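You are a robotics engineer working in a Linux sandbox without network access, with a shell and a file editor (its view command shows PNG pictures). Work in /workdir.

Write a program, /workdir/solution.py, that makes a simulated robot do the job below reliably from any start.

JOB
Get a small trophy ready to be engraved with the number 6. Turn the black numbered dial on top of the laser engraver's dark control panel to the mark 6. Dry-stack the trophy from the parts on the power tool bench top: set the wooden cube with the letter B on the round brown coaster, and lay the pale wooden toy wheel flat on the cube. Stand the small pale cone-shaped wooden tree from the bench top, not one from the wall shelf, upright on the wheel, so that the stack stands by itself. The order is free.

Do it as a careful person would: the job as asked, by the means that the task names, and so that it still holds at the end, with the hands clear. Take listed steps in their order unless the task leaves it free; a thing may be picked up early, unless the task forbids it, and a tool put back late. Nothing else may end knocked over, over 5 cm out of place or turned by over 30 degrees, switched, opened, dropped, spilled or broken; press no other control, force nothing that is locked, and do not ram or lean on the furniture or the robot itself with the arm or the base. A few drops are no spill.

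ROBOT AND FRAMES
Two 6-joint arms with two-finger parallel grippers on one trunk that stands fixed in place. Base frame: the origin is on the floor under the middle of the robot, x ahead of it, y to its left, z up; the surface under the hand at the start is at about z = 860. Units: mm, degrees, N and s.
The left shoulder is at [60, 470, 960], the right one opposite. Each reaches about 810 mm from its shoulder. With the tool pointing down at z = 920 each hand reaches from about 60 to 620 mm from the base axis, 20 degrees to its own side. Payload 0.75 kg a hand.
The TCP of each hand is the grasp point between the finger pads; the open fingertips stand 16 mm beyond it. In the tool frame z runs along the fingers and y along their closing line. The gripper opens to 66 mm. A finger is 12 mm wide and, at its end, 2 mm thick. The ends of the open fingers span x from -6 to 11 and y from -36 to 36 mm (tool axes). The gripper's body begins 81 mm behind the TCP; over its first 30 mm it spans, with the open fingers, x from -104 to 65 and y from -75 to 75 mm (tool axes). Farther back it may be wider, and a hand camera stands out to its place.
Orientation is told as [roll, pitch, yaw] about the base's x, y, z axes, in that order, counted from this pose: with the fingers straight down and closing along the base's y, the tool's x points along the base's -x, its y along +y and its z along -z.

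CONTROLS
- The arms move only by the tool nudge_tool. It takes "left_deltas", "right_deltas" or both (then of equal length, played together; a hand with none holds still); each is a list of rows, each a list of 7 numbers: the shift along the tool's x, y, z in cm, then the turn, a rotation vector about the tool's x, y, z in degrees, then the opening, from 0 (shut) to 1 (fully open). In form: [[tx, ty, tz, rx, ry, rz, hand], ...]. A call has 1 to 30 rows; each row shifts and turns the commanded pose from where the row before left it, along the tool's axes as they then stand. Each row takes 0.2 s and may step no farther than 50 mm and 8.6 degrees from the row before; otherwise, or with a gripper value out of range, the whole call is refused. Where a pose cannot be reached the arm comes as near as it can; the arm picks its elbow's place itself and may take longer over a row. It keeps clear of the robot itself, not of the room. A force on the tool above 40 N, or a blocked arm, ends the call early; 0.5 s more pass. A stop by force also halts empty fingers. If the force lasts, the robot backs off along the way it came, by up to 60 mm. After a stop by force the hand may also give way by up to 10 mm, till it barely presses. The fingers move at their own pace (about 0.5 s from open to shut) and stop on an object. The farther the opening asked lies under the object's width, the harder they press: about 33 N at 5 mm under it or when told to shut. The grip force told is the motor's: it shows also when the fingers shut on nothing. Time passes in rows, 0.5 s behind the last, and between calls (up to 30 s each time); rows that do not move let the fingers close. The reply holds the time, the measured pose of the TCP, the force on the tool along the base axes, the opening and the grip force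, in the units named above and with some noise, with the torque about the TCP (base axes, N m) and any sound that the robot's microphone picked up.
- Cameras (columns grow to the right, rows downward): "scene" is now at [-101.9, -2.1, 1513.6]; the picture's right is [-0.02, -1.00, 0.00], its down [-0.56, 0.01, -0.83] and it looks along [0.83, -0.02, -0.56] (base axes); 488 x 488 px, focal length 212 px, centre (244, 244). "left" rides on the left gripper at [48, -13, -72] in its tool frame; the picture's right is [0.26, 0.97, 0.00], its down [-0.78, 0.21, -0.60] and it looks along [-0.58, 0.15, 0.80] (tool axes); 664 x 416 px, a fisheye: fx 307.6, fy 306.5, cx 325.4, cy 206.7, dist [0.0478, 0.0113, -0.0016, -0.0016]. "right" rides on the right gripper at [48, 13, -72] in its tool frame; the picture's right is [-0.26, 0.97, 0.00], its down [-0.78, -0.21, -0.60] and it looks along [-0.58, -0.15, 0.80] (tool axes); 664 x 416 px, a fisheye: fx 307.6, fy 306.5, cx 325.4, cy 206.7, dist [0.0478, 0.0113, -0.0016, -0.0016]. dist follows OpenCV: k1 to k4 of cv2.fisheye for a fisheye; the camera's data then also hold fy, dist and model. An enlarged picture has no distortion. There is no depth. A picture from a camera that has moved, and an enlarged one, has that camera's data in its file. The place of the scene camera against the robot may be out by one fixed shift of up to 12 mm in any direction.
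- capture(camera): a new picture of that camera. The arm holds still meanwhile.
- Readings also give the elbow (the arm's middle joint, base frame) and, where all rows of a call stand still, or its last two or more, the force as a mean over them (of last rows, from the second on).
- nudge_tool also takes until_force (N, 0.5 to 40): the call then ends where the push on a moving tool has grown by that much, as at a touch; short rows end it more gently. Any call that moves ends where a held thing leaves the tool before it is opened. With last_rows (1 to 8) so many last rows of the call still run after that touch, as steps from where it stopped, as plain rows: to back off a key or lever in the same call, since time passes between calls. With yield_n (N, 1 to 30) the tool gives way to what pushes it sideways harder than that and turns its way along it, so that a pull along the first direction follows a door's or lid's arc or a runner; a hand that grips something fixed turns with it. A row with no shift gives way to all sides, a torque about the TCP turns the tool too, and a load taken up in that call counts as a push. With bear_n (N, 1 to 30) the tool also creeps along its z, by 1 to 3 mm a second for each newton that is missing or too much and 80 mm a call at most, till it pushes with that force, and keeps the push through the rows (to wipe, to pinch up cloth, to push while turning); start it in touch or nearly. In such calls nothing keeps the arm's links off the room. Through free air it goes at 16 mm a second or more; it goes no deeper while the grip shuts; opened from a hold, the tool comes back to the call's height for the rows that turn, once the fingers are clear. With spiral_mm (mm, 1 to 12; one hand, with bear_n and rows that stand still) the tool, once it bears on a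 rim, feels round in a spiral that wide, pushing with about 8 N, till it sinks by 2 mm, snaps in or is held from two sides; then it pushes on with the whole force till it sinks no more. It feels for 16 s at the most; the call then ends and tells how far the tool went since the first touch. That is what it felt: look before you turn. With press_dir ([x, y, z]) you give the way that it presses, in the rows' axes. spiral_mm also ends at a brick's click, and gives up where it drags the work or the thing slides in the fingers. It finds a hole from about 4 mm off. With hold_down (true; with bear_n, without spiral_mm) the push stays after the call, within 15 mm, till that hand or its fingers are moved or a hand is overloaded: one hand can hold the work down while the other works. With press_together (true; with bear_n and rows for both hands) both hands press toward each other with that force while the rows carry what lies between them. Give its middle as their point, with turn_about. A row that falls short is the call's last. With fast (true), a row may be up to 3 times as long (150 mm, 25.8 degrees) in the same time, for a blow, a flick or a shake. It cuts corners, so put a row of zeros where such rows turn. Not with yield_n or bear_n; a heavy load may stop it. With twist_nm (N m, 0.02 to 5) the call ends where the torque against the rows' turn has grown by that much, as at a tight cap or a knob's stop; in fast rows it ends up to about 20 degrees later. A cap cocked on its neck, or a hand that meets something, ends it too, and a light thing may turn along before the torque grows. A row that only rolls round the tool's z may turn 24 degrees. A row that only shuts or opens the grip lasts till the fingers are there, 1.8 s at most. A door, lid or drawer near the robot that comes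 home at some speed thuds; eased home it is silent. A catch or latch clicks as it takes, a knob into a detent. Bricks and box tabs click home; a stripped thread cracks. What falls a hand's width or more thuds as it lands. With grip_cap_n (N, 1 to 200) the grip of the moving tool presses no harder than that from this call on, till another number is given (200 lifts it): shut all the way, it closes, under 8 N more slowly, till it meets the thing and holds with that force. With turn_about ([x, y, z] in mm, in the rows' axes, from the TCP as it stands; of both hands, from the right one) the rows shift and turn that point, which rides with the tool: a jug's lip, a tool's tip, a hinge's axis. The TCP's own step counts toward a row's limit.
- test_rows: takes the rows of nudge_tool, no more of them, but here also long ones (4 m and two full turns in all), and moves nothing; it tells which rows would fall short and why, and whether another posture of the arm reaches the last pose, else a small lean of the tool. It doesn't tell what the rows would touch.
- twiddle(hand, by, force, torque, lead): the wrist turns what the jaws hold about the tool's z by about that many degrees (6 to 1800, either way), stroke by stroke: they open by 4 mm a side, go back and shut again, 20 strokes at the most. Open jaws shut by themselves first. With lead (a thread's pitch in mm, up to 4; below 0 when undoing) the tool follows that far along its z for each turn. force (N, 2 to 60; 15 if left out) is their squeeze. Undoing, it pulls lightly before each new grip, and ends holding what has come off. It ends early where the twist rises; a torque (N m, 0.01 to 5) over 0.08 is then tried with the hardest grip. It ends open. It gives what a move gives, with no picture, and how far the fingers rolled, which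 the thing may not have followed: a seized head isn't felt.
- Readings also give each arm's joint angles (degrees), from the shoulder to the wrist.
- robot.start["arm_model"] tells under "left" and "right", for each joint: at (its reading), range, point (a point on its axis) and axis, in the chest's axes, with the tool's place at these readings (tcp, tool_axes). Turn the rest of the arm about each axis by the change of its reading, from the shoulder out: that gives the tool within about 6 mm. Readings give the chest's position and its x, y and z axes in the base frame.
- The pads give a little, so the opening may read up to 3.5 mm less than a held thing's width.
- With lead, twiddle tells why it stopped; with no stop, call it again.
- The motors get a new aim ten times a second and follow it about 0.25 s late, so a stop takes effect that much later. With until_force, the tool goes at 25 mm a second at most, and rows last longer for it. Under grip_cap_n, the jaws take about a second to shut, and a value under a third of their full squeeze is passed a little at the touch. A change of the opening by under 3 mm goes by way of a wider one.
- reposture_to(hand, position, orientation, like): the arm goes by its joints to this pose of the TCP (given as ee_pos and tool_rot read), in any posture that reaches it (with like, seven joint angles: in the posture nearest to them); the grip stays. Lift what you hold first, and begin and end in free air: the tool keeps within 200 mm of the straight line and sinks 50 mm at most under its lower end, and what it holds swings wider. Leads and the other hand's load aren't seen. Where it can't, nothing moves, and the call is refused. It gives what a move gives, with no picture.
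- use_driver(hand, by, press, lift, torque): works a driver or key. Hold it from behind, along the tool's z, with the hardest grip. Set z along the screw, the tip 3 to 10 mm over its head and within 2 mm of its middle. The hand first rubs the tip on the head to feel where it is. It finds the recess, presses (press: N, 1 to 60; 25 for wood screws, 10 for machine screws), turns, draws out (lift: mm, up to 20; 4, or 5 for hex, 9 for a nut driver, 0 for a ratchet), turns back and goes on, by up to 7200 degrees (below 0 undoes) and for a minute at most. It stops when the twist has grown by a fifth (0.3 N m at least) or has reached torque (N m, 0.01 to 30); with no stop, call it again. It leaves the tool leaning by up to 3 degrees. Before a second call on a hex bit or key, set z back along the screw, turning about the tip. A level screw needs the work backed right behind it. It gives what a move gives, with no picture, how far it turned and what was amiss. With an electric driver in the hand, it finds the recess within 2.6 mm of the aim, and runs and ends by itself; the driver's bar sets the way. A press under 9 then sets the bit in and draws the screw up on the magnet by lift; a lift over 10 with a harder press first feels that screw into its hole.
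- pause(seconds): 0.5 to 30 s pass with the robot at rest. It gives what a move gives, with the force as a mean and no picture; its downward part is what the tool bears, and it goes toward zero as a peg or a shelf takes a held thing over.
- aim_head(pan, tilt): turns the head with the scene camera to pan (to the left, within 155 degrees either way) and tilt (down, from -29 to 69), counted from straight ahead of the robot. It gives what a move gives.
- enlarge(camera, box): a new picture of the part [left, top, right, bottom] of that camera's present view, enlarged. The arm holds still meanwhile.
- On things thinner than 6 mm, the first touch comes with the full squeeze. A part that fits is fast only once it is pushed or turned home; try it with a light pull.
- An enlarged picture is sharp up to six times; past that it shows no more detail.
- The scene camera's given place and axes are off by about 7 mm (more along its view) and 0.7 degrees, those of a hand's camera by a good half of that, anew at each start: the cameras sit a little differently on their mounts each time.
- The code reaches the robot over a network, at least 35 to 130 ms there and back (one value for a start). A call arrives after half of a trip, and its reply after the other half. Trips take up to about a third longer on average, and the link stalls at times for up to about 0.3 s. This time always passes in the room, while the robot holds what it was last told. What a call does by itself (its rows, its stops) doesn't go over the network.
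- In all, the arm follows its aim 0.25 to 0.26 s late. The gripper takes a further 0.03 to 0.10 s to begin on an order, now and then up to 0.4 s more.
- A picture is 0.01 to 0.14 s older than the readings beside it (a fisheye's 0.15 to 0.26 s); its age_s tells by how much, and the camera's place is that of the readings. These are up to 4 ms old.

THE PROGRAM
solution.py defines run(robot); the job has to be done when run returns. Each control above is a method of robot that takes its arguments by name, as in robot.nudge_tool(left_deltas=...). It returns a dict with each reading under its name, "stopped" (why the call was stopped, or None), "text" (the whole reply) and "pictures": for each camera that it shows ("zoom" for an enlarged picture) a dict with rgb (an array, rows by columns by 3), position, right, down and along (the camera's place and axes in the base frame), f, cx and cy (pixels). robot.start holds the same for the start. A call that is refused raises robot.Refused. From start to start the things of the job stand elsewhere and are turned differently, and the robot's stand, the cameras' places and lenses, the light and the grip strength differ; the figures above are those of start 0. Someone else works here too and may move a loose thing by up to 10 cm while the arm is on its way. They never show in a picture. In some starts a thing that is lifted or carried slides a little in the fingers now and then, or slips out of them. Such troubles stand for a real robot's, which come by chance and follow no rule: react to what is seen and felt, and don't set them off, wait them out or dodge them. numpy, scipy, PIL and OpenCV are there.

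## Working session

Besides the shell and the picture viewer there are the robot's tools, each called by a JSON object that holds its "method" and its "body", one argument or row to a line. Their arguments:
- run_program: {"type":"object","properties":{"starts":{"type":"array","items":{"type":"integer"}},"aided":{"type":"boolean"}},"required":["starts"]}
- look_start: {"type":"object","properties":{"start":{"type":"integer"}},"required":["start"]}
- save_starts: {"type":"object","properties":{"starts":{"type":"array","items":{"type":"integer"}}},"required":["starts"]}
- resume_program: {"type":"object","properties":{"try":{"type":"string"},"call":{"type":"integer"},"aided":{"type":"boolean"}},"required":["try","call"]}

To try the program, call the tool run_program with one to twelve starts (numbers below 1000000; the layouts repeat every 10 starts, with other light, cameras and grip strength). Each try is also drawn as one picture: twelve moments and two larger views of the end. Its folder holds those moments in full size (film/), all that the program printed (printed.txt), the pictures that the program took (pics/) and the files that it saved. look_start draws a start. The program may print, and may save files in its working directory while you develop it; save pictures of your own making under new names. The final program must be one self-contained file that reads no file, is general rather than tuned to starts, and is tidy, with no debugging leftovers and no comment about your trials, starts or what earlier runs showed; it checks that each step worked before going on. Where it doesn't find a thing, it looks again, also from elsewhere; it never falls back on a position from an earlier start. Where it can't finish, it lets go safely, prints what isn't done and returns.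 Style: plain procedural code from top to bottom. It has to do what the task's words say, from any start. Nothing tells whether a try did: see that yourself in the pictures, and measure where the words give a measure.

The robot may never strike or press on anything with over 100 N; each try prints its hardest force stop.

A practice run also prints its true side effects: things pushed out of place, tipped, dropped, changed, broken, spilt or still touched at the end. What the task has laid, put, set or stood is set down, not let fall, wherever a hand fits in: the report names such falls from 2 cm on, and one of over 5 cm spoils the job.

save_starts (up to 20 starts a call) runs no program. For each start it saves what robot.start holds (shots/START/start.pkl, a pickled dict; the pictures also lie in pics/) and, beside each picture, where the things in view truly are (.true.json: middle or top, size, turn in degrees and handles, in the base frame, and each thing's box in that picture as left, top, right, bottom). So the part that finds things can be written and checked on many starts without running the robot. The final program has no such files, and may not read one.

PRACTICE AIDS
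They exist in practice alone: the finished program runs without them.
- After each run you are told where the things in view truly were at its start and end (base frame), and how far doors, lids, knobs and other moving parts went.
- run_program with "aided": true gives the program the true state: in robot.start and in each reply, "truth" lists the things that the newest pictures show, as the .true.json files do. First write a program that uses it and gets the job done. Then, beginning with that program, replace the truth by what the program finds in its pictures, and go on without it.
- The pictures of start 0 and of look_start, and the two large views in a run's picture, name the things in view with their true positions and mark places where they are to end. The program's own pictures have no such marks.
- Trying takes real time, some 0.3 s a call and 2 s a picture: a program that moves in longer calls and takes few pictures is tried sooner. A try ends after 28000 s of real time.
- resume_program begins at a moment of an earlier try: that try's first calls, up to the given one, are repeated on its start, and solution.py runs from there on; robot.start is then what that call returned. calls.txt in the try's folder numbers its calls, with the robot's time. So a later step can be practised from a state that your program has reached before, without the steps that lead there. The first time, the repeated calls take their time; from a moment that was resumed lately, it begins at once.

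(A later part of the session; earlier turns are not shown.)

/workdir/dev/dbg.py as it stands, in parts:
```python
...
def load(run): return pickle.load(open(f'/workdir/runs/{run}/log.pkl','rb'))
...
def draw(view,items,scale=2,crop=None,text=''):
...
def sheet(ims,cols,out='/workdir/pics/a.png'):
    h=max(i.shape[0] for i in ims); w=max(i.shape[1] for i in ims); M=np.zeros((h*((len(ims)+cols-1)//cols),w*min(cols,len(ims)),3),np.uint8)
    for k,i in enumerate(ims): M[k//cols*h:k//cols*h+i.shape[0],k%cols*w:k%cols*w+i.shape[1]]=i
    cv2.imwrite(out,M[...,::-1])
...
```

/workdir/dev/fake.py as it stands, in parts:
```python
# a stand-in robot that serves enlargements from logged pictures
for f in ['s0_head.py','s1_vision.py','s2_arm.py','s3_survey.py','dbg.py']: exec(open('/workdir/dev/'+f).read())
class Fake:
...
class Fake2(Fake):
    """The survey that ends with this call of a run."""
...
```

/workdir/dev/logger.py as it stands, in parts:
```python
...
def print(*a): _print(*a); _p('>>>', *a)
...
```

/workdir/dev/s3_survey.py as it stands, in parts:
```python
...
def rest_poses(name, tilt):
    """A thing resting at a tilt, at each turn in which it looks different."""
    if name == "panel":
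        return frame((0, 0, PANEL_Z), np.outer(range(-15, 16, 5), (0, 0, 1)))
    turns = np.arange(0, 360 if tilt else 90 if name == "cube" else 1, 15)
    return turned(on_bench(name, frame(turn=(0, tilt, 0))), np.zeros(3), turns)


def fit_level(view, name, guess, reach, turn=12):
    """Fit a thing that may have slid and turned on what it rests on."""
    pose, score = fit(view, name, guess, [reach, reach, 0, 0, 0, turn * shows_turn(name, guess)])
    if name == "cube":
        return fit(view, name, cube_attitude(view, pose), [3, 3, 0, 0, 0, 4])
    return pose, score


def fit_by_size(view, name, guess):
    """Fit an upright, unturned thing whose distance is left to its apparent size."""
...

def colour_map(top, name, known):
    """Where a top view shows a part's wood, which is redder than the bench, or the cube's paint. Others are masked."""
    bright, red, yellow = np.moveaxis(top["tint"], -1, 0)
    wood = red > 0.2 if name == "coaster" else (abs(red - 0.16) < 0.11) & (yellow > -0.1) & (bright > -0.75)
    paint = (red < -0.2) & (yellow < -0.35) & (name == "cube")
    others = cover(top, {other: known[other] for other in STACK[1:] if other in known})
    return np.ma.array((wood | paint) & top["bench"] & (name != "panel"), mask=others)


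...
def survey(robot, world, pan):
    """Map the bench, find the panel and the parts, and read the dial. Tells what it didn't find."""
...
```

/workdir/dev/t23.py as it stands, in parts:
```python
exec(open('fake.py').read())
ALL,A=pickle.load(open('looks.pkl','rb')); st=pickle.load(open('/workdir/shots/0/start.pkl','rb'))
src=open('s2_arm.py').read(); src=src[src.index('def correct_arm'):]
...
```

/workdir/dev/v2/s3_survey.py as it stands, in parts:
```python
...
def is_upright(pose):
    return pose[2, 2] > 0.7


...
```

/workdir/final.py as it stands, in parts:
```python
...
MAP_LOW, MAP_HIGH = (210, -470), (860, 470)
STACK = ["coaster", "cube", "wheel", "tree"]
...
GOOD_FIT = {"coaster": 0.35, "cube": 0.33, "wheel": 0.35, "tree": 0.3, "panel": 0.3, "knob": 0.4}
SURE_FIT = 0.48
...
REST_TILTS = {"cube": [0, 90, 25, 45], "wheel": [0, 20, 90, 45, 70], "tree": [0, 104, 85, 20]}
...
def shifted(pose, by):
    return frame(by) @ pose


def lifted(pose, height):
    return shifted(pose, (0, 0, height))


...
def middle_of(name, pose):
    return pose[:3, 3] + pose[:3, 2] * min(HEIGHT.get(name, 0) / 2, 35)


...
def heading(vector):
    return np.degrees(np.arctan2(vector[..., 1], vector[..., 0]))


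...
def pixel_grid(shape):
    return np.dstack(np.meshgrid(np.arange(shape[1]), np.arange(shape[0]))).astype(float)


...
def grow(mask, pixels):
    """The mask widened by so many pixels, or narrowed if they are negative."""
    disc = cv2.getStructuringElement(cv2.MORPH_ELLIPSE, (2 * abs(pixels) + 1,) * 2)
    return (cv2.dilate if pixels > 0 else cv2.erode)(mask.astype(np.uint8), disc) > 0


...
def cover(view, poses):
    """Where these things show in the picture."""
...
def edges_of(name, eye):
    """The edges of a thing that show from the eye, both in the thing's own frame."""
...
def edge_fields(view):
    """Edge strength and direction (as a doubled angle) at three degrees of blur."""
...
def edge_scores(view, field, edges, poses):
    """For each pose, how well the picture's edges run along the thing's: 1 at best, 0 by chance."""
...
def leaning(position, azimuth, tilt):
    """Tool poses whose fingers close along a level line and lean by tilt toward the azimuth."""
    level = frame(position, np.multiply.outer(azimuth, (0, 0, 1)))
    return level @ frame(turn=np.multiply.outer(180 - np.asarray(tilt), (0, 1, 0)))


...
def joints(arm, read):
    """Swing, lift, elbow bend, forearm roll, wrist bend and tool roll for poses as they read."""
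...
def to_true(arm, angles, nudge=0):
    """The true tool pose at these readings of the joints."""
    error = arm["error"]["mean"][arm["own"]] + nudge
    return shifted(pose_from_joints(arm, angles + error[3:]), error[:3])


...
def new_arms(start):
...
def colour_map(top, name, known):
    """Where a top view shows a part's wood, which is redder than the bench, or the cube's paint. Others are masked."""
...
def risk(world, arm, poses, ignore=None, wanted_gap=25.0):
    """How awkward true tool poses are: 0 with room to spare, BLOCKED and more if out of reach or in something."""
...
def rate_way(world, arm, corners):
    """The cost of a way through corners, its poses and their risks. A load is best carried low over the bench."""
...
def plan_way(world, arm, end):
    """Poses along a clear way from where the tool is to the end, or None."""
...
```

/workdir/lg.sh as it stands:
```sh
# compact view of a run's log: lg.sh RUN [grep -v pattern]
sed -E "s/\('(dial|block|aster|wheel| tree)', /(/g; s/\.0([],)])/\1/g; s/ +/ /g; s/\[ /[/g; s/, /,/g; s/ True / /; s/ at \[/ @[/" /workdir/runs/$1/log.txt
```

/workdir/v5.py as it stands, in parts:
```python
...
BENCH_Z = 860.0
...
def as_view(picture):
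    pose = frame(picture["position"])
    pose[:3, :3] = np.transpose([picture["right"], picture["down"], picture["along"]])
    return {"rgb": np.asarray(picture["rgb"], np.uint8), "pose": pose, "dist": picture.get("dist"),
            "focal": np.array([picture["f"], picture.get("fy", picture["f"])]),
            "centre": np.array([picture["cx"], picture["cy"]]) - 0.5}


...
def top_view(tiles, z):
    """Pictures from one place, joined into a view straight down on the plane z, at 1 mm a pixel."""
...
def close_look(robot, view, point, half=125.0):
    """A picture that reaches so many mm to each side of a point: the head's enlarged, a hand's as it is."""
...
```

View /workdir/pics/a.png

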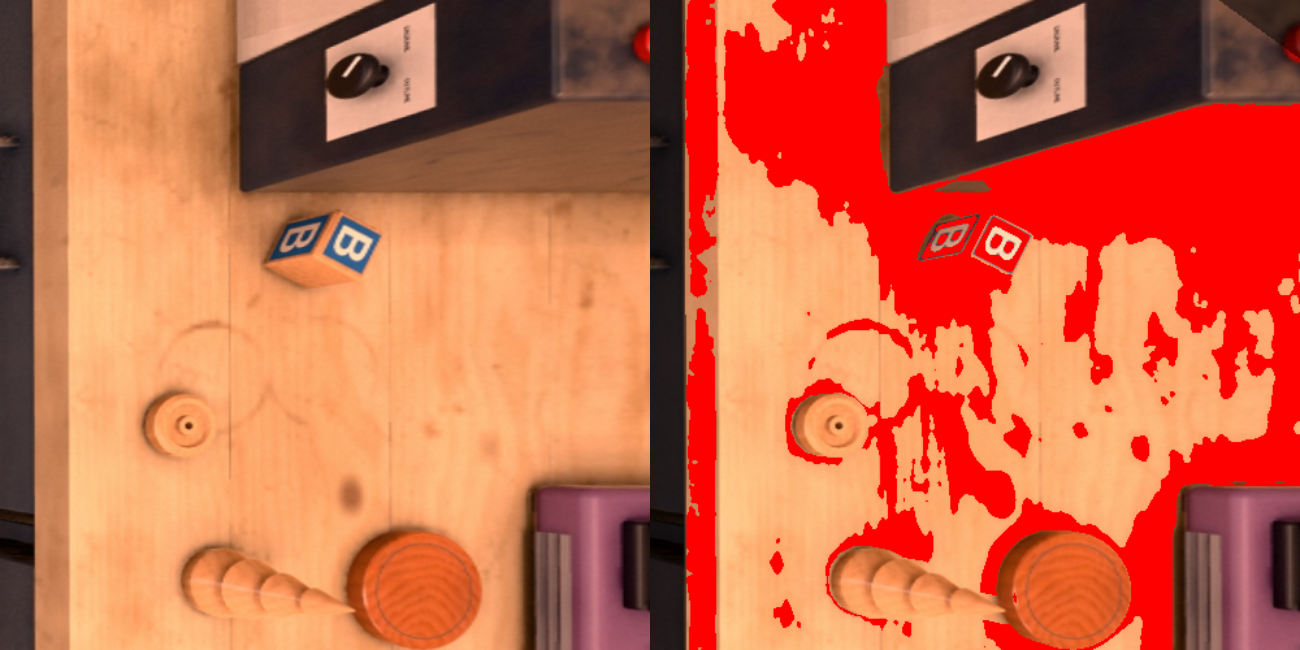

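```bash
cd /workdir; sed -n '/^def colour_share/,/^def read_dial/p' v5.py; sed -n '/^def mark_bench/,/^def top_of/p' v5.py; ls shots | tr '\n' ' '; cd dev; python3 - <<'EOF'
exec(open('fake.py').read())
seen={}
for d in sorted(glob.glob('/workdir/runs/0[12]*')):
    run=os.path.basename(d); s=run.split('start')[1]
    if s in seen or run<'012': continue
    try: r=Fake2(run,5)
    except Exception as e: continue
    head=as_view(r.scene); tiles=[close_look(r,head,(500,y,BENCH_Z),275) for y in (-300,0,300)]; top=top_view(tiles,BENCH_Z); b=top['bench']&~top['dark']
    seen[s]=run; print(s,np.median(top['rgb'][b],0).astype(int),'sat %.2f'%(top['rgb'][b].max(1)>250).mean(),'col %.2f'%colour_map(top,'tree',{})[b].mean(),end=' | ')
pickle.dump(seen,open('/tmp/seen.pkl','wb'))
EOF
```

```text
def colour_share(top, name, pose, known):
    """How much of a part, where no other is, shows its wood, which is redder than the bench, or the cube's paint."""
    others = cover(top, {other: known[other] for other in STACK[1:] if other in known})
    bright, red, yellow = top["tint"][grow(cover(top, {name: pose}), -2) & ~others].T
    wood = red > 0.2 if name == "coaster" else (abs(red - 0.16) < 0.11) & (yellow > -0.1) & (bright > -0.75)
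    paint = (red < -0.2) & (yellow < -0.35) & (name == "cube")
    return (wood | paint).sum() / (len(red) + 150) if name in STACK else 1.0


def search(top, name, rests, known):
    """The five most likely places of a thing anywhere in a top view."""
    grid = np.pad(pixel_grid((26, 26)).reshape(-1, 2) * 5 - 62, ((0, 0), (0, 1)))
    found = []
    for x, y in product(*[np.arange(low + 80, high, 130) for low, high in zip(MAP_LOW, MAP_HIGH)]):
        options = []
        for pose in shifted(rests, (x, y, 0)):
            edges = edges_of(name, np.linalg.solve(pose, top["pose"][:, 3])[:3])[::3]
            scores = edge_scores(top, edge_fields(top)[0], edges, shifted(pose, grid))
            options.append((scores.max(), shifted(pose, grid[scores.argmax()])))
        found += sorted(options, key=lambda option: -option[0])[:3]
    found.sort(key=lambda option: -option[0])
    return list(islice((pose for _, pose in found if colour_share(top, name, pose, known) > 0.2), 5))


def find(robot, view, top, name, known):
    """Search a camera's top view for a thing. Gives its pose and the close picture that confirms it."""
    best, found = GOOD_FIT[name], (None, None)
    for tilt in REST_TILTS.get(name, [0]):
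        fits = [fit_level(top, name, guess, 7) for guess in search(top, name, rest_poses(name, tilt), known)]
        for guess, _ in sorted(fits, key=lambda option: -option[1])[:2]:
            close = close_look(robot, view, middle_of(name, guess))
            if name == "coaster":
                pose, score = fit_by_size(close, name, guess)
            elif name == "panel":
                pose, score = fit_level(close, name, guess, 4, 4)
            else:
                pose, score = fit_loose(close, name, guess, known["coaster"])
            if score > best and (is_upright(pose) or colour_share(top, name, pose, known) > 0.45):
                best, found = score, (pose, close)
                if is_upright(pose) or score > SURE_FIT + 0.04:
                    return found
    return found


def read_dial(view, panel):
def mark_bench(ground, poses):
    """Note in the top view where the bench is bare, and how far each spot is from its edge and from other gear."""
    things = grow(cover(ground, poses), 8)
    bright, red, yellow = np.moveaxis(ground["tint"], -1, 0)
    gear = (yellow < -0.17) | (bright < -0.8)
    wood = grow(~gear & ~things & (abs(red) < 0.12), -3)
    _, labels, stats, _ = cv2.connectedComponentsWithStats(wood.astype(np.uint8))
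    bench = grow(hull_mask(ground, np.argwhere(labels == 1 + stats[1:, 4].argmax())[:, ::-1]), -12)
    gear = grow(grow(gear & bench & ~things, -7), 7)
    ground["flat"] = bench & ~things & ~grow(gear, 10)
    ground["gear"], ground["edge"] = depth_in(~gear), depth_in(bench)


def top_of(name, pose):
0 1 10 11 12 13 14 15 16 17 18 19 2 3 4 5 6 7 8 9 41 [193 169 132] sat 0.00 col 0.03 | 43 [175 155 124] sat 0.00 col 0.03 | 45 [169 147 115] sat 0.00 col 0.03 | 47 [205 170 125] sat 0.00 col 0.03 | 48 [190 170 133] sat 0.00 col 0.03 | 49 [207 176 137] sat 0.00 col 0.03 | 36 [193 169 132] sat 0.00 col 0.03 | 52 [253 166 108] sat 0.59 col 0.45 | 54 [211 185 146] sat 0.00 col 0.03 | 50 [191 169 135] sat 0.00 col 0.03 | 51 [194 168 132] sat 0.00 col 0.03 | 55 [188 170 136] sat 0.00 col 0.03 | 58 [223 204 166] sat 0.04 col 0.03 | 60 [204 178 140] sat 0.00 col 0.03 | 63 [210 186 149] sat 0.00 col 0.03 | 64 [201 169 130] sat 0.00 col 0.03 | 67 [189 170 136] sat 0.00 col 0.03 | 61 [208 185 149] sat 0.00 col 0.03 | 62 [224 193 152] sat 0.06 col 0.03 | 65 [198 172 136] sat 0.00 col 0.03 | 66 [218 188 148] sat 0.01 col 0.03 | 68 [198 164 126] sat 0.00 col 0.03 | 69 [181 160 126] sat 0.00 col 0.03 | 71 [205 179 140] sat 0.00 col 0.03 | 72 [210 184 147] sat 0.00 col 0.03 | 74 [214 186 145] sat 0.00 col 0.03 | 76 [180 155 121] sat 0.00 col 0.03 | 53 [213 188 153] sat 0.00 col 0.03 | 57 [200 180 146] sat 0.00 col 0.03 | 
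```

{"method": "save_starts", "body": {
  "starts": [1000,1001,1002,1003,1004,1005,1006,1007,1008,1009,1010,1011,1012,1013,1014,1015,1016,1017,1018,1019]
}}

```text
shots/1000: start.pkl, pics/000_scene.true.json, pics/000_right.true.json, pics/000_left.true.json
shots/1001: start.pkl, pics/000_scene.true.json, pics/000_right.true.json, pics/000_left.true.json
shots/1002: start.pkl, pics/000_scene.true.json, pics/000_right.true.json, pics/000_left.true.json
shots/1003: start.pkl, pics/000_scene.true.json, pics/000_right.true.json, pics/000_left.true.json
shots/1004: start.pkl, pics/000_scene.true.json, pics/000_right.true.json, pics/000_left.true.json
shots/1005: start.pkl, pics/000_scene.true.json, pics/000_right.true.json, pics/000_left.true.json
shots/1006: start.pkl, pics/000_scene.true.json, pics/000_right.true.json, pics/000_left.true.json
shots/1007: start.pkl, pics/000_scene.true.json, pics/000_right.true.json, pics/000_left.true.json
shots/1008: start.pkl, pics/000_scene.true.json, pics/000_right.true.json, pics/000_left.true.json
shots/1009: start.pkl, pics/000_scene.true.json, pics/000_right.true.json, pics/000_left.true.json
shots/1010: start.pkl, pics/000_scene.true.json, pics/000_right.true.json, pics/000_left.true.json
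shots/1011: start.pkl, pics/000_scene.true.json, pics/000_right.true.json, pics/000_left.true.json
shots/1012: start.pkl, pics/000_scene.true.json, pics/000_right.true.json, pics/000_left.true.json
shots/1013: start.pkl, pics/000_scene.true.json, pics/000_right.true.json, pics/000_left.true.json
shots/1014: start.pkl, pics/000_scene.true.json, pics/000_right.true.json, pics/000_left.true.json
shots/1015: start.pkl, pics/000_scene.true.json, pics/000_right.true.json, pics/000_left.true.json
shots/1016: start.pkl, pics/000_scene.true.json, pics/000_right.true.json, pics/000_left.true.json
shots/1017: start.pkl, pics/000_scene.true.json, pics/000_right.true.json, pics/000_left.true.json
shots/1018: start.pkl, pics/000_scene.true.json, pics/000_right.true.json, pics/000_left.true.json
shots/1019: start.pkl, pics/000_scene.true.json, pics/000_right.true.json, pics/000_left.true.json
```

{"method": "save_starts", "body": {
  "starts": [1020,1021,1022,1023,1024,1025,1026,1027,1028,1029,1030,1031,1032,1033,1034,1035,1036,1037,1038,1039]
}}

```text
shots/1020: start.pkl, pics/000_scene.true.json, pics/000_right.true.json, pics/000_left.true.json
shots/1021: start.pkl, pics/000_scene.true.json, pics/000_right.true.json, pics/000_left.true.json
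shots/1022: start.pkl, pics/000_scene.true.json, pics/000_right.true.json, pics/000_left.true.json
shots/1023: start.pkl, pics/000_scene.true.json, pics/000_right.true.json, pics/000_left.true.json
shots/1024: start.pkl, pics/000_scene.true.json, pics/000_right.true.json, pics/000_left.true.json
shots/1025: start.pkl, pics/000_scene.true.json, pics/000_right.true.json, pics/000_left.true.json
shots/1026: start.pkl, pics/000_scene.true.json, pics/000_right.true.json, pics/000_left.true.json
shots/1027: start.pkl, pics/000_scene.true.json, pics/000_right.true.json, pics/000_left.true.json
shots/1028: start.pkl, pics/000_scene.true.json, pics/000_right.true.json, pics/000_left.true.json
shots/1029: start.pkl, pics/000_scene.true.json, pics/000_right.true.json, pics/000_left.true.json
shots/1030: start.pkl, pics/000_scene.true.json, pics/000_right.true.json, pics/000_left.true.json
shots/1031: start.pkl, pics/000_scene.true.json, pics/000_right.true.json, pics/000_left.true.json
shots/1032: start.pkl, pics/000_scene.true.json, pics/000_right.true.json, pics/000_left.true.json
shots/1033: start.pkl, pics/000_scene.true.json, pics/000_right.true.json, pics/000_left.true.json
shots/1034: start.pkl, pics/000_scene.true.json, pics/000_right.true.json, pics/000_left.true.json
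shots/1035: start.pkl, pics/000_scene.true.json, pics/000_right.true.json, pics/000_left.true.json
shots/1036: start.pkl, pics/000_scene.true.json, pics/000_right.true.json, pics/000_left.true.json
shots/1037: start.pkl, pics/000_scene.true.json, pics/000_right.true.json, pics/000_left.true.json
shots/1038: start.pkl, pics/000_scene.true.json, pics/000_right.true.json, pics/000_left.true.json
shots/1039: start.pkl, pics/000_scene.true.json, pics/000_right.true.json, pics/000_left.true.json
```

{"method": "save_starts", "body": {
  "starts": [1040,1041,1042,1043,1044,1045,1046,1047,1048,1049,1050,1051,1052,1053,1054,1055,1056,1057,1058,1059]
}}

```text
shots/1040: start.pkl, pics/000_scene.true.json, pics/000_right.true.json, pics/000_left.true.json
shots/1041: start.pkl, pics/000_scene.true.json, pics/000_right.true.json, pics/000_left.true.json
shots/1042: start.pkl, pics/000_scene.true.json, pics/000_right.true.json, pics/000_left.true.json
shots/1043: start.pkl, pics/000_scene.true.json, pics/000_right.true.json, pics/000_left.true.json
shots/1044: start.pkl, pics/000_scene.true.json, pics/000_right.true.json, pics/000_left.true.json
shots/1045: start.pkl, pics/000_scene.true.json, pics/000_right.true.json, pics/000_left.true.json
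shots/1046: start.pkl, pics/000_scene.true.json, pics/000_right.true.json, pics/000_left.true.json
shots/1047: start.pkl, pics/000_scene.true.json, pics/000_right.true.json, pics/000_left.true.json
shots/1048: start.pkl, pics/000_scene.true.json, pics/000_right.true.json, pics/000_left.true.json
shots/1049: start.pkl, pics/000_scene.true.json, pics/000_right.true.json, pics/000_left.true.json
shots/1050: start.pkl, pics/000_scene.true.json, pics/000_right.true.json, pics/000_left.true.json
shots/1051: start.pkl, pics/000_scene.true.json, pics/000_right.true.json, pics/000_left.true.json
shots/1052: start.pkl, pics/000_scene.true.json, pics/000_right.true.json, pics/000_left.true.json
shots/1053: start.pkl, pics/000_scene.true.json, pics/000_right.true.json, pics/000_left.true.json
shots/1054: start.pkl, pics/000_scene.true.json, pics/000_right.true.json, pics/000_left.true.json
shots/1055: start.pkl, pics/000_scene.true.json, pics/000_right.true.json, pics/000_left.true.json
shots/1056: start.pkl, pics/000_scene.true.json, pics/000_right.true.json, pics/000_left.true.json
shots/1057: start.pkl, pics/000_scene.true.json, pics/000_right.true.json, pics/000_left.true.json
shots/1058: start.pkl, pics/000_scene.true.json, pics/000_right.true.json, pics/000_left.true.json
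shots/1059: start.pkl, pics/000_scene.true.json, pics/000_right.true.json, pics/000_left.true.json
```

{"method": "save_starts", "body": {
  "starts": [1060,1061,1062,1063,1064,1065,1066,1067,1068,1069,1070,1071,1072,1073,1074,1075,1076,1077,1078,1079]
}}

```text
shots/1060: start.pkl, pics/000_scene.true.json, pics/000_right.true.json, pics/000_left.true.json
shots/1061: start.pkl, pics/000_scene.true.json, pics/000_right.true.json, pics/000_left.true.json
shots/1062: start.pkl, pics/000_scene.true.json, pics/000_right.true.json, pics/000_left.true.json
shots/1063: start.pkl, pics/000_scene.true.json, pics/000_right.true.json, pics/000_left.true.json
shots/1064: start.pkl, pics/000_scene.true.json, pics/000_right.true.json, pics/000_left.true.json
shots/1065: start.pkl, pics/000_scene.true.json, pics/000_right.true.json, pics/000_left.true.json
shots/1066: start.pkl, pics/000_scene.true.json, pics/000_right.true.json, pics/000_left.true.json
shots/1067: start.pkl, pics/000_scene.true.json, pics/000_right.true.json, pics/000_left.true.json
shots/1068: start.pkl, pics/000_scene.true.json, pics/000_right.true.json, pics/000_left.true.json
shots/1069: start.pkl, pics/000_scene.true.json, pics/000_right.true.json, pics/000_left.true.json
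shots/1070: start.pkl, pics/000_scene.true.json, pics/000_right.true.json, pics/000_left.true.json
shots/1071: start.pkl, pics/000_scene.true.json, pics/000_right.true.json, pics/000_left.true.json
shots/1072: start.pkl, pics/000_scene.true.json, pics/000_right.true.json, pics/000_left.true.json
shots/1073: start.pkl, pics/000_scene.true.json, pics/000_right.true.json, pics/000_left.true.json
shots/1074: start.pkl, pics/000_scene.true.json, pics/000_right.true.json, pics/000_left.true.json
shots/1075: start.pkl, pics/000_scene.true.json, pics/000_right.true.json, pics/000_left.true.json
shots/1076: start.pkl, pics/000_scene.true.json, pics/000_right.true.json, pics/000_left.true.json
shots/1077: start.pkl, pics/000_scene.true.json, pics/000_right.true.json, pics/000_left.true.json
shots/1078: start.pkl, pics/000_scene.true.json, pics/000_right.true.json, pics/000_left.true.json
shots/1079: start.pkl, pics/000_scene.true.json, pics/000_right.true.json, pics/000_left.true.json
```

```bash
cd /workdir/dev; cat > t37.py <<'EOF'
# light in saved starts
exec(open('fake.py').read())
R=[]
for d in glob.glob('/workdir/shots/*'):
    s=int(os.path.basename(d)); st=pickle.load(open(d+'/start.pkl','rb')); v=as_view(st['pictures']['scene']); top=top_view([v],BENCH_Z)
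    b=top['rgb'][400:620,130:400].reshape(-1,3); m=np.median(b,0)
    h=[np.percentile(np.asarray(st['pictures'][k]['rgb'])[60:250,150:500].reshape(-1,3),80,axis=0).astype(int) for k in('left','right')]
    R.append((s,m,(b.max(1)>250).mean(),top['bench'].mean(),h,v['rgb']))
for key,name in [(lambda r:r[1].mean(),'bright'),(lambda r:r[1][0]/r[1][2],'warm'),(lambda r:r[3],'bench')]:
    R.sort(key=key); print(name,*['%d%s%.2f/%.2f'%(r[0],r[1].astype(int),r[2],r[3]) for r in R[:5]+R[-5:]])
R.sort(key=lambda r:r[1].mean()); A=R[:3]+R[-3:]; R.sort(key=lambda r:r[1][0]/r[1][2]); A+=R[:3]+R[-3:]
sheet([cv2.putText(r[5][150:400,110:380].copy(),str(r[0]),(3,14),0,.5,(255,0,0),1) for r in A],6)
EOF
python3 t37.py
```

```text
bright 19[178 152 117]0.00/0.86 15[180 155 120]0.00/0.78 1016[187 157 118]0.00/0.78 1040[182 160 125]0.00/0.81 1032[184 162 127]0.00/0.74 4[231 203 163]0.00/0.89 1021[233 210 170]0.07/0.84 17[252 211 162]0.57/0.84 1023[247 216 168]0.35/0.83 1020[252 230 183]0.57/0.83
warm 1038[207 192 159]0.00/0.86 1002[207 192 157]0.00/0.72 1058[189 174 142]0.00/0.86 1076[184 169 136]0.00/0.79 1[212 194 156]0.00/0.86 1034[233 191 146]0.02/0.86 1065[199 165 124]0.00/0.78 1079[217 181 135]0.00/0.85 12[207 166 124]0.00/0.74 11[230 182 135]0.01/0.85
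bench 1002[207 192 157]0.00/0.72 2[197 174 136]0.00/0.72 1042[216 185 142]0.02/0.72 1052[204 178 138]0.00/0.72 1072[215 187 148]0.01/0.73 1014[224 193 150]0.00/0.89 4[231 203 163]0.00/0.89 14[222 190 146]0.00/0.89 1024[215 188 150]0.00/0.90 1064[228 196 151]0.00/0.92
```

View /workdir/pics/a.png

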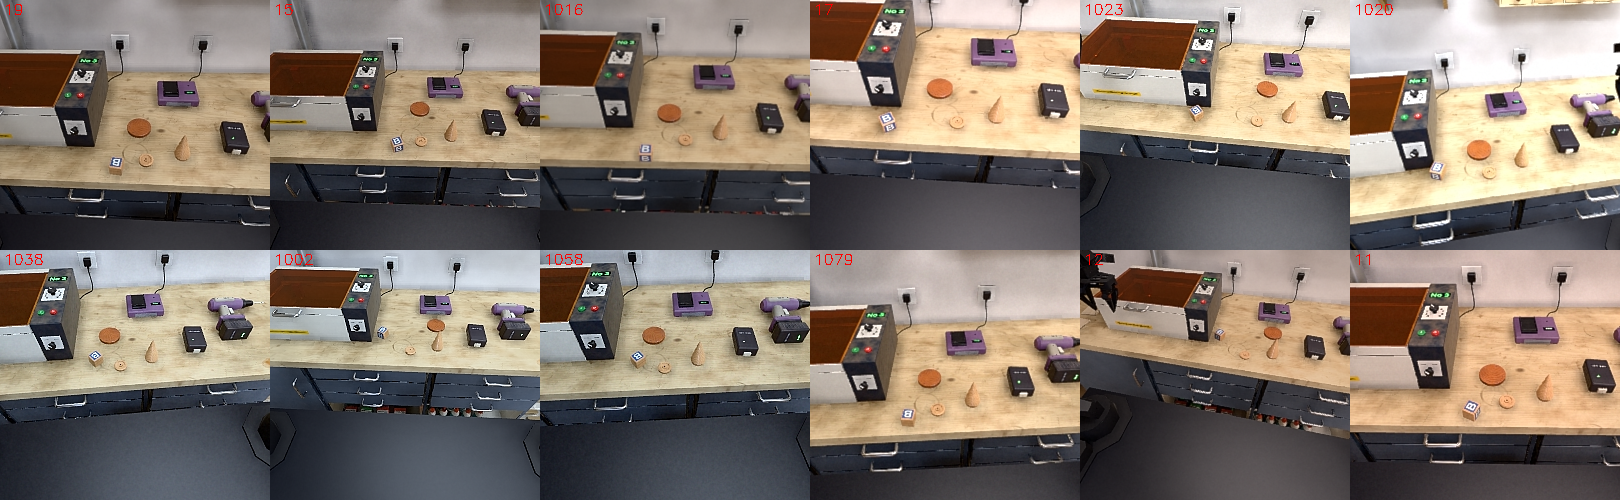

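```bash
cd /workdir/dev; python3 - <<'EOF'
s=open('s3_survey.py').read()
a=s.index('def colour_map'); b=s.index('def read_dial')
new='''def colour_map(top, name, known, strict):
    """Where a top view shows a part's paint or wood. Strictly, that is redder than the bench. Others are masked."""
    bright, red, yellow = np.moveaxis(top["tint"], -1, 0)
    wood = (abs(red - 0.16) < 0.11) & (yellow > -0.1) & (bright > -0.75) if strict else ~top["dark"] | (red > 0.2)
    paint = (red < -0.2) & (yellow < -0.35) & (name == "cube")
    others = cover(top, {other: known[other] for other in STACK[1:] if other in known})
    return np.ma.array((wood | paint) & top["bench"] | (name == "panel"), mask=others)


def colour_shares(top, coloured, name, pose):
    """How much of a thing's outline its colour fills, and how much of a rim round it."""
    outline = cover(top, {name: pose})
    zones = [coloured[zone].compressed() for zone in (grow(outline, -2), grow(outline, 6) & ~grow(outline, 1))]
    return [zone.sum() / (len(zone) + 150) for zone in zones]


def search(top, coloured, name, rests):
    """The five most likely places of a thing anywhere in a top view. Edges near its colour count most."""
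    weight = (0.3 + 0.7 * grow(grow(coloured.filled(False), -1), 6)) * ~coloured.mask
    field = edge_fields(top)[0] * weight[..., None].astype(np.float32)
    grid = np.pad(pixel_grid((26, 26)).reshape(-1, 2) * 5 - 62, ((0, 0), (0, 1)))
    found = []
    for x, y in product(*[np.arange(low + 80, high, 130) for low, high in zip(MAP_LOW, MAP_HIGH)]):
        options = []
        for pose in shifted(rests, (x, y, 0)):
            edges = edges_of(name, np.linalg.solve(pose, top["pose"][:, 3])[:3])[::3]
            scores = edge_scores(top, field, edges, shifted(pose, grid))
            options.append((scores.max(), shifted(pose, grid[scores.argmax()])))
        found += sorted(options, key=lambda option: -option[0])[:5]
    found.sort(key=lambda option: -option[0])
    return list(islice((pose for _, pose in found if colour_shares(top, coloured, name, pose)[0] > 0.25), 5))


def find(robot, view, top, name, known):
    """Search a camera's top view for a thing. Gives its pose and the close picture that confirms it."""
    loosely, strictly = [colour_map(top, name, known, strict) for strict in (False, True)]
    best, found = GOOD_FIT[name], (None, None)
    for tilt in REST_TILTS.get(name, [0]):
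        guesses = search(top, strictly if tilt else loosely, name, rest_poses(name, tilt))
        for guess, _ in sorted([fit_level(top, name, guess, 7) for guess in guesses], key=lambda found: -found[1])[:2]:
            close = close_look(robot, view, middle_of(name, guess))
            if name == "coaster":
                pose, score = fit_by_size(close, name, guess)
            elif name == "panel":
                pose, score = fit_level(close, name, guess, 4, 4)
            else:
                pose, score = fit_loose(close, name, guess, known["coaster"])
            if not is_upright(pose):
                # A fallen part may show only faint edges, so its colour has a say.
                inside, rim = colour_shares(top, strictly, name, pose)
                score += np.interp(inside, [0.2, 0.5], [-0.5, 0]) + max(inside - rim - 0.55, 0) / 2
            if score > best:
                best, found = score, (pose, close)
                if is_upright(pose) or score > SURE_FIT + 0.04:
                    return found
    return found


'''
new=new.replace('''        for guess, _ in sorted([fit_level(top, name, guess, 7) for guess in guesses], key=lambda found: -found[1])[:2]:
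''','''        fits = [fit_level(top, name, guess, 7) for guess in guesses]
        for guess, _ in sorted(fits, key=lambda option: -option[1])[:2]:
''')
open('s3_survey.py','w').write(s[:a]+new+s[b:])
EOF
cat > t38.py <<'EOF'
# first surveys of logged runs under artificial casts. t38.py PART PARTS [cast]
exec(open('fake.py').read()); import sys,time,re
runs=sorted(pickle.load(open('/tmp/seen.pkl','rb')).values())[int(sys.argv[1])::int(sys.argv[2])]
CASTS=[(1.3,.98,.8),(.8,1,1.25),(.55,.55,.55),(1.35,1.35,1.35),(1.15,.9,.6),(.9,1.1,.9),(1.45,1.1,.9)]
_f=fit_loose
def fit_loose(v,n,g,c):
    P,sc=_f(v,n,g,c); S.append(f'{n[:2]}{sc:.2f}'+('' if is_upright(P) else 'T')); return P,sc
LAY={0:((560,130),(371,67),(451,-79),(350,-100),(380,-220)),1:((560,180),(309,55),(458,-7),(350,-50),(380,-170)),2:((660,230),(546,132),(627,-125),(450,0),(480,-120)),3:((560,130),(351,130),(526,-150),(350,-100),(380,-220)),4:((560,330),(338,176),(630,153),(350,100),(380,-20)),5:((610,180),(373,42),(587,-51),(400,-50),(430,-170)),6:((610,180),(336,74),(524,6),(400,-50),(430,-170)),7:((560,230),(326,206),(490,63),(350,0),(380,-120)),8:((560,230),(380,91),(511,39),(350,0),(380,-120)),9:((560,230),(316,92),(493,28),(350,0),(380,-120))}
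for i,run in enumerate(runs):
    r=Fake2(run,5); cast=CASTS[(i+3*int(sys.argv[1]))%7] if len(sys.argv)>3 else (1,1,1)
    if run.endswith('52'): cast=(1,1,1)
    for z in r.Z: z['rgb']=(z['rgb']*np.array(cast)).clip(0,255).astype(np.uint8)
    r.scene['rgb']=r.Z[0]['rgb']; w={'stack':[]}; S=[]; miss=survey(r,w,0); err=None
    if not miss:
        E=np.array([w['poses'][n][:2,3] for n in('panel','cube','coaster','wheel','tree')])-LAY[int(run[-1])]; err=abs(E-E[2]).max().round(0),all(is_upright(p) for p in w['poses'].values())
        g=w['ground']; S.append('flat %.2f gear %.2f'%(g['flat'].mean(),(g['gear']==0).mean()))
    print(run[-2:],cast if cast!=(1,1,1) else '',miss,'%.2f'%(w.get('mark') or 0),*(err or ()),*S,flush=True)
EOF
(python3 t38.py 0 2 c > /tmp/a1.txt 2>&1 & python3 t38.py 1 2 c > /tmp/a2.txt 2>&1 ; wait); cat /tmp/a1.txt /tmp/a2.txt | sort -k2 | cut -c1-150
```

```text
52  [] 3.01 5.0 True tr0.48 cu0.23T cu0.50 wh0.51 flat 0.45 gear 0.07
48 (0.55, 0.55, 0.55) [] 2.99 2.0 True tr0.56 cu0.61 wh0.57 flat 0.55 gear 0.09
53 (0.55, 0.55, 0.55) [] 3.00 3.0 True tr0.61 cu0.67 wh0.56 flat 0.45 gear 0.08
60 (0.55, 0.55, 0.55) [] 3.04 2.0 True tr0.62 cu0.64 wh0.57 flat 0.47 gear 0.08
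62 (0.55, 0.55, 0.55) [] 3.04 3.0 True tr0.55 cu0.56 wh0.56 flat 0.44 gear 0.07
45 (0.8, 1, 1.25) [] 2.99 6.0 True tr0.56 cu0.59 wh0.57 flat 0.46 gear 0.07
74 (0.8, 1, 1.25) [] 3.01 3.0 True tr0.54 cu0.59 wh0.57 flat 0.55 gear 0.12
55 (0.8, 1, 1.25) [] 3.02 3.0 True tr0.60 cu0.61 wh0.56 flat 0.47 gear 0.08
67 (0.8, 1, 1.25) [] 3.02 3.0 True tr0.60 cu0.63 wh0.56 flat 0.52 gear 0.09
65 (0.9, 1.1, 0.9) [] 2.99 3.0 True tr0.56 cu0.60 wh0.56 flat 0.46 gear 0.08
72 (0.9, 1.1, 0.9) [] 3.00 2.0 True tr0.61 cu0.55 wh0.57 flat 0.45 gear 0.08
49 (0.9, 1.1, 0.9) [] 3.02 3.0 True tr0.61 cu0.68 wh0.57 flat 0.54 gear 0.09
51 (0.9, 1.1, 0.9) [] 3.03 3.0 True tr0.59 cu0.59 wh0.57 flat 0.51 gear 0.08
69 (1.15, 0.9, 0.6) [] 2.99 3.0 True tr0.62 cu0.68 wh0.58 flat 0.52 gear 0.09
47 (1.15, 0.9, 0.6) [] 3.00 2.0 True tr0.51 cu0.64 wh0.56 flat 0.52 gear 0.09
61 (1.15, 0.9, 0.6) [] 3.00 4.0 True tr0.54 cu0.62 wh0.58 flat 0.51 gear 0.08
54 (1.15, 0.9, 0.6) [] 3.02 3.0 True tr0.57 cu0.63 wh0.58 flat 0.55 gear 0.13
50 (1.3, 0.98, 0.8) [] 2.97 1.0 True tr0.57 cu0.63 wh0.59 flat 0.47 gear 0.08
41 (1.3, 0.98, 0.8) [] 2.99 3.0 True tr0.60 cu0.58 wh0.59 flat 0.50 gear 0.08
57 (1.3, 0.98, 0.8) [] 3.01 4.0 True tr0.56 cu0.61 wh0.59 flat 0.54 gear 0.09
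63 (1.3, 0.98, 0.8) [] 3.01 9.0 True tr0.60 cu0.63 wh0.57 flat 0.46 gear 0.08
71 (1.3, 0.98, 0.8) [] 3.02 3.0 True tr0.55 cu0.57 wh0.60 flat 0.50 gear 0.08
43 (1.35, 1.35, 1.35) [] 2.99 7.0 True tr0.58 cu0.66 wh0.55 flat 0.47 gear 0.08
64 (1.35, 1.35, 1.35) [] 3.02 4.0 True tr0.52 cu0.54 wh0.58 flat 0.54 gear 0.12
66 (1.35, 1.35, 1.35) [] 3.04 2.0 True tr0.51 cu0.58 wh0.51 flat 0.46 gear 0.08
36 (1.35, 1.35, 1.35) [] 3.04 3.0 True tr0.53 cu0.62 wh0.58 flat 0.47 gear 0.08
68 (1.45, 1.1, 0.9) [] 2.97 1.0 True tr0.55 cu0.57 wh0.59 flat 0.49 gear 0.09
76 (1.45, 1.1, 0.9) [] 2.97 8.0 True tr0.56 cu0.59 wh0.58 flat 0.46 gear 0.07
58 (1.45, 1.1, 0.9) [] 3.00 2.0 True tr0.58 cu0.53 wh0.58 flat 0.48 gear 0.09
```

```bash
cd /workdir/dev; python3 - <<'EOF'
exec(open('fake.py').read())
w={'stack':[]}; _f=fit; ON=[0]; ims=[]
def fit(v,n,g,s,seeds=None):
    P,sc=_f(v,n,g,s,seeds)
    if n=='cube' and s[0]!=22: print('top' if 'tint' in v else 'close',s,middle_of(n,P).round(0),P[:3,2].round(1),'%.0f %.2f'%(heading(P[:3,0]),sc))
    if n=='cube' and s[3]==14: ims.append(draw(v,[(n,P)],2,300,'%.2f'%sc))
    return P,sc
print(survey(Fake2('022_start52',20),w,0)); sheet(ims,4)
EOF
```

```text
close [3, 3, 0, 0, 0, 4] [ 626. -117.  894.] [ 0. -1.  0.] 3 0.09
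top [7, 7, 0, 0, 0, 12] [537. 124. 880.] [0. 0. 1.] 63 0.41
top [3, 3, 0, 0, 0, 4] [537. 124. 880.] [0. 0. 1.] -117 0.51
top [7, 7, 0, 0, 0, 12] [537. 124. 880.] [0. 0. 1.] 63 0.41
top [3, 3, 0, 0, 0, 4] [537. 124. 880.] [0. 0. 1.] -118 0.51
top [7, 7, 0, 0, 0, 12] [537. 124. 880.] [0. 0. 1.] 62 0.41
top [3, 3, 0, 0, 0, 4] [537. 124. 880.] [0. 0. 1.] -118 0.51
top [7, 7, 0, 0, 0, 12] [616. 187. 880.] [0. 0. 1.] 16 0.24
top [3, 3, 0, 0, 0, 4] [616. 187. 880.] [ 0.3 -1.   0. ] 16 0.28
top [7, 7, 0, 0, 0, 12] [433.  -7. 880.] [0. 0. 1.] 0 0.24
top [3, 3, 0, 0, 0, 4] [432.  -7. 880.] [ 0. -1.  0.] 2 0.23
close [4, 4, 0, 0, 0, 12] [537. 124. 880.] [0. 0. 1.] -118 0.53
close [3, 3, 0, 0, 0, 4] [537. 124. 880.] [0. 0. 1.] -118 0.53
close [2, 2, 0, 0, 0, 4] [537. 124. 880.] [0. 0. 1.] -118 0.53
close [3, 3, 0, 0, 0, 4] [537. 124. 880.] [0. 0. 1.] -118 0.53
close [4, 4, 0, 14, 14, 8] [537. 124. 880.] [-0.  0.  1.] -118 0.54
[]
```

```bash
cd /workdir/dev; python3 - <<'EOF'
exec(open('fake.py').read())
print(pickle.load(open('/tmp/seen.pkl','rb'))['52'])
w={'stack':[]}; _f=fit; ON=[0]; ims=[]
def fit(v,n,g,s,seeds=None):
    P,sc=_f(v,n,g,s,seeds)
    if n=='cube' and s[0]!=22 and s[0]!=7: print('top' if 'tint' in v else 'close',s,middle_of(n,P).round(0),P[:3,2].round(1),'%.0f %.2f'%(heading(P[:3,0]),sc))
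    if n=='cube' and s[3]==14: ims.append(draw(v,[(n,P)],2,400,'%.2f'%sc))
    return P,sc
print(survey(Fake2('013_start52',5),w,0)); sheet(ims,4)
EOF
```

```text
013_start52
close [3, 3, 0, 0, 0, 4] [ 625. -114.  894.] [ 0.1 -1.   0. ] 4 0.12
top [3, 3, 0, 0, 0, 4] [537. 124. 880.] [0. 0. 1.] -118 0.50
top [3, 3, 0, 0, 0, 4] [537. 124. 880.] [0. 0. 1.] -118 0.50
top [3, 3, 0, 0, 0, 4] [537. 124. 880.] [0. 0. 1.] -118 0.50
top [3, 3, 0, 0, 0, 4] [635. 193. 880.] [ 0.3 -1.   0. ] 16 0.23
top [3, 3, 0, 0, 0, 4] [ 561. -453.  880.] [-0. -1.  0.] -0 0.52
close [4, 4, 0, 0, 0, 12] [ 561. -453.  880.] [ 0. -1.  0.] 0 0.23
close [3, 3, 0, 0, 0, 4] [ 561. -453.  880.] [ 0. -1.  0.] 0 0.23
close [2, 2, 0, 0, 0, 4] [ 561. -453.  880.] [ 0. -1.  0.] 0 0.23
close [3, 3, 0, 0, 0, 4] [ 561. -453.  880.] [ 0. -1.  0.] 0 0.23
close [4, 4, 0, 14, 14, 8] [ 561. -453.  880.] [ 0. -1. -0.] 1 0.21
close [4, 4, 0, 0, 0, 12] [537. 124. 880.] [0. 0. 1.] -118 0.50
close [3, 3, 0, 0, 0, 4] [537. 124. 880.] [0. 0. 1.] -118 0.50
close [2, 2, 0, 0, 0, 4] [537. 124. 880.] [0. 0. 1.] -118 0.50
close [3, 3, 0, 0, 0, 4] [537. 124. 880.] [0. 0. 1.] -118 0.50
close [4, 4, 0, 14, 14, 8] [537. 124. 880.] [0. 0. 1.] -118 0.51
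[]
```

```bash
cd /workdir/dev; python3 - <<'EOF'
s=open('s3_survey.py').read()
s=s.replace('''        for guess, _ in sorted(fits, key=lambda option: -option[1])[:2]:
''','''        fits.sort(key=lambda option: -option[1] * colour_shares(top, loosely, name, option[0])[0])
        for guess, _ in fits[:2]:
''')
open('s3_survey.py','w').write(s)
EOF
sh ../lg.sh 022_start54 | grep "arm \[" | tail -3 | head -1; cat > t39.py <<'EOF'
__name__='x'; exec(open('t31.py').read())
if not os.path.exists('w_54_72.pkl'):
    w={'stack':[]}; survey(Fake2('022_start54',5),w,0); print(survey(Fake2('022_start54',72),w,0)); w['ground'].pop('fields',0); pickle.dump(w,open('w_54_72.pkl','wb'))
w=pickle.load(open('w_54_72.pkl','rb')); arm=new_arms(st)[0]; home=to_true(arm,arm['home'])
for az in (171,165,176,-178):
    arm['read']=leaning((427,162,976),az,-42); J=joints(arm,arm['read']); t=time.time(); way=plan_way(w,arm,home)
    print(az,J,risk(w,arm,arm['read'][None]),None if way is None else len(way),'%.1fs'%(time.time()-t))
    by=np.linspace(J,arm['home'],5)[1:4]; c,way,r=rate_way(w,arm,[arm['read'],*lifted(np.stack([to_true(arm,a) for a in by]),30),home]); print('   ',c,r.max(),r.argmax(),len(r),joints(arm,way[r.argmax()]))
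EOF
python3 t39.py
```

```text
[75 168s] arm [2.7 2.1 -0.1 -1. -0.6 3.4] res [-0.1 0.5 -0.1 -0. -0.1 0. ] [-1.8 -5.3 -0.9 0.4 -0.1 0.2 1.6 0.9 -4. ]
[]
171 [-50.7   18.76  95.9   43.63  40.17 110.43] [0.94] None 1.0s
    25694.171437169047 2268.5548840681577 11 50 [-40.33  11.49  89.41  33.05  58.8   89.25]
165 [-48.97  17.29  97.87  40.57  35.09 118.39] [1.39] None 1.0s
    30116.37859130187 2325.966567110129 11 50 [-38.97  10.25  91.03  30.57  54.86  95.38]
176 [-51.96  20.17  93.96  45.11  44.54 104.92] [0.85] None 1.0s
    23408.548463626466 2235.1903840801187 10 49 [-41.5   12.73  87.98  34.48  61.97  85.18]
-178 [-53.25  22.05  91.33  46.01  49.84  99.29] [0.78] 48 0.9s
    20006.38980768463 2157.947862900676 11 46 [-41.23  13.9   84.85  34.29  67.67  79.29]
```

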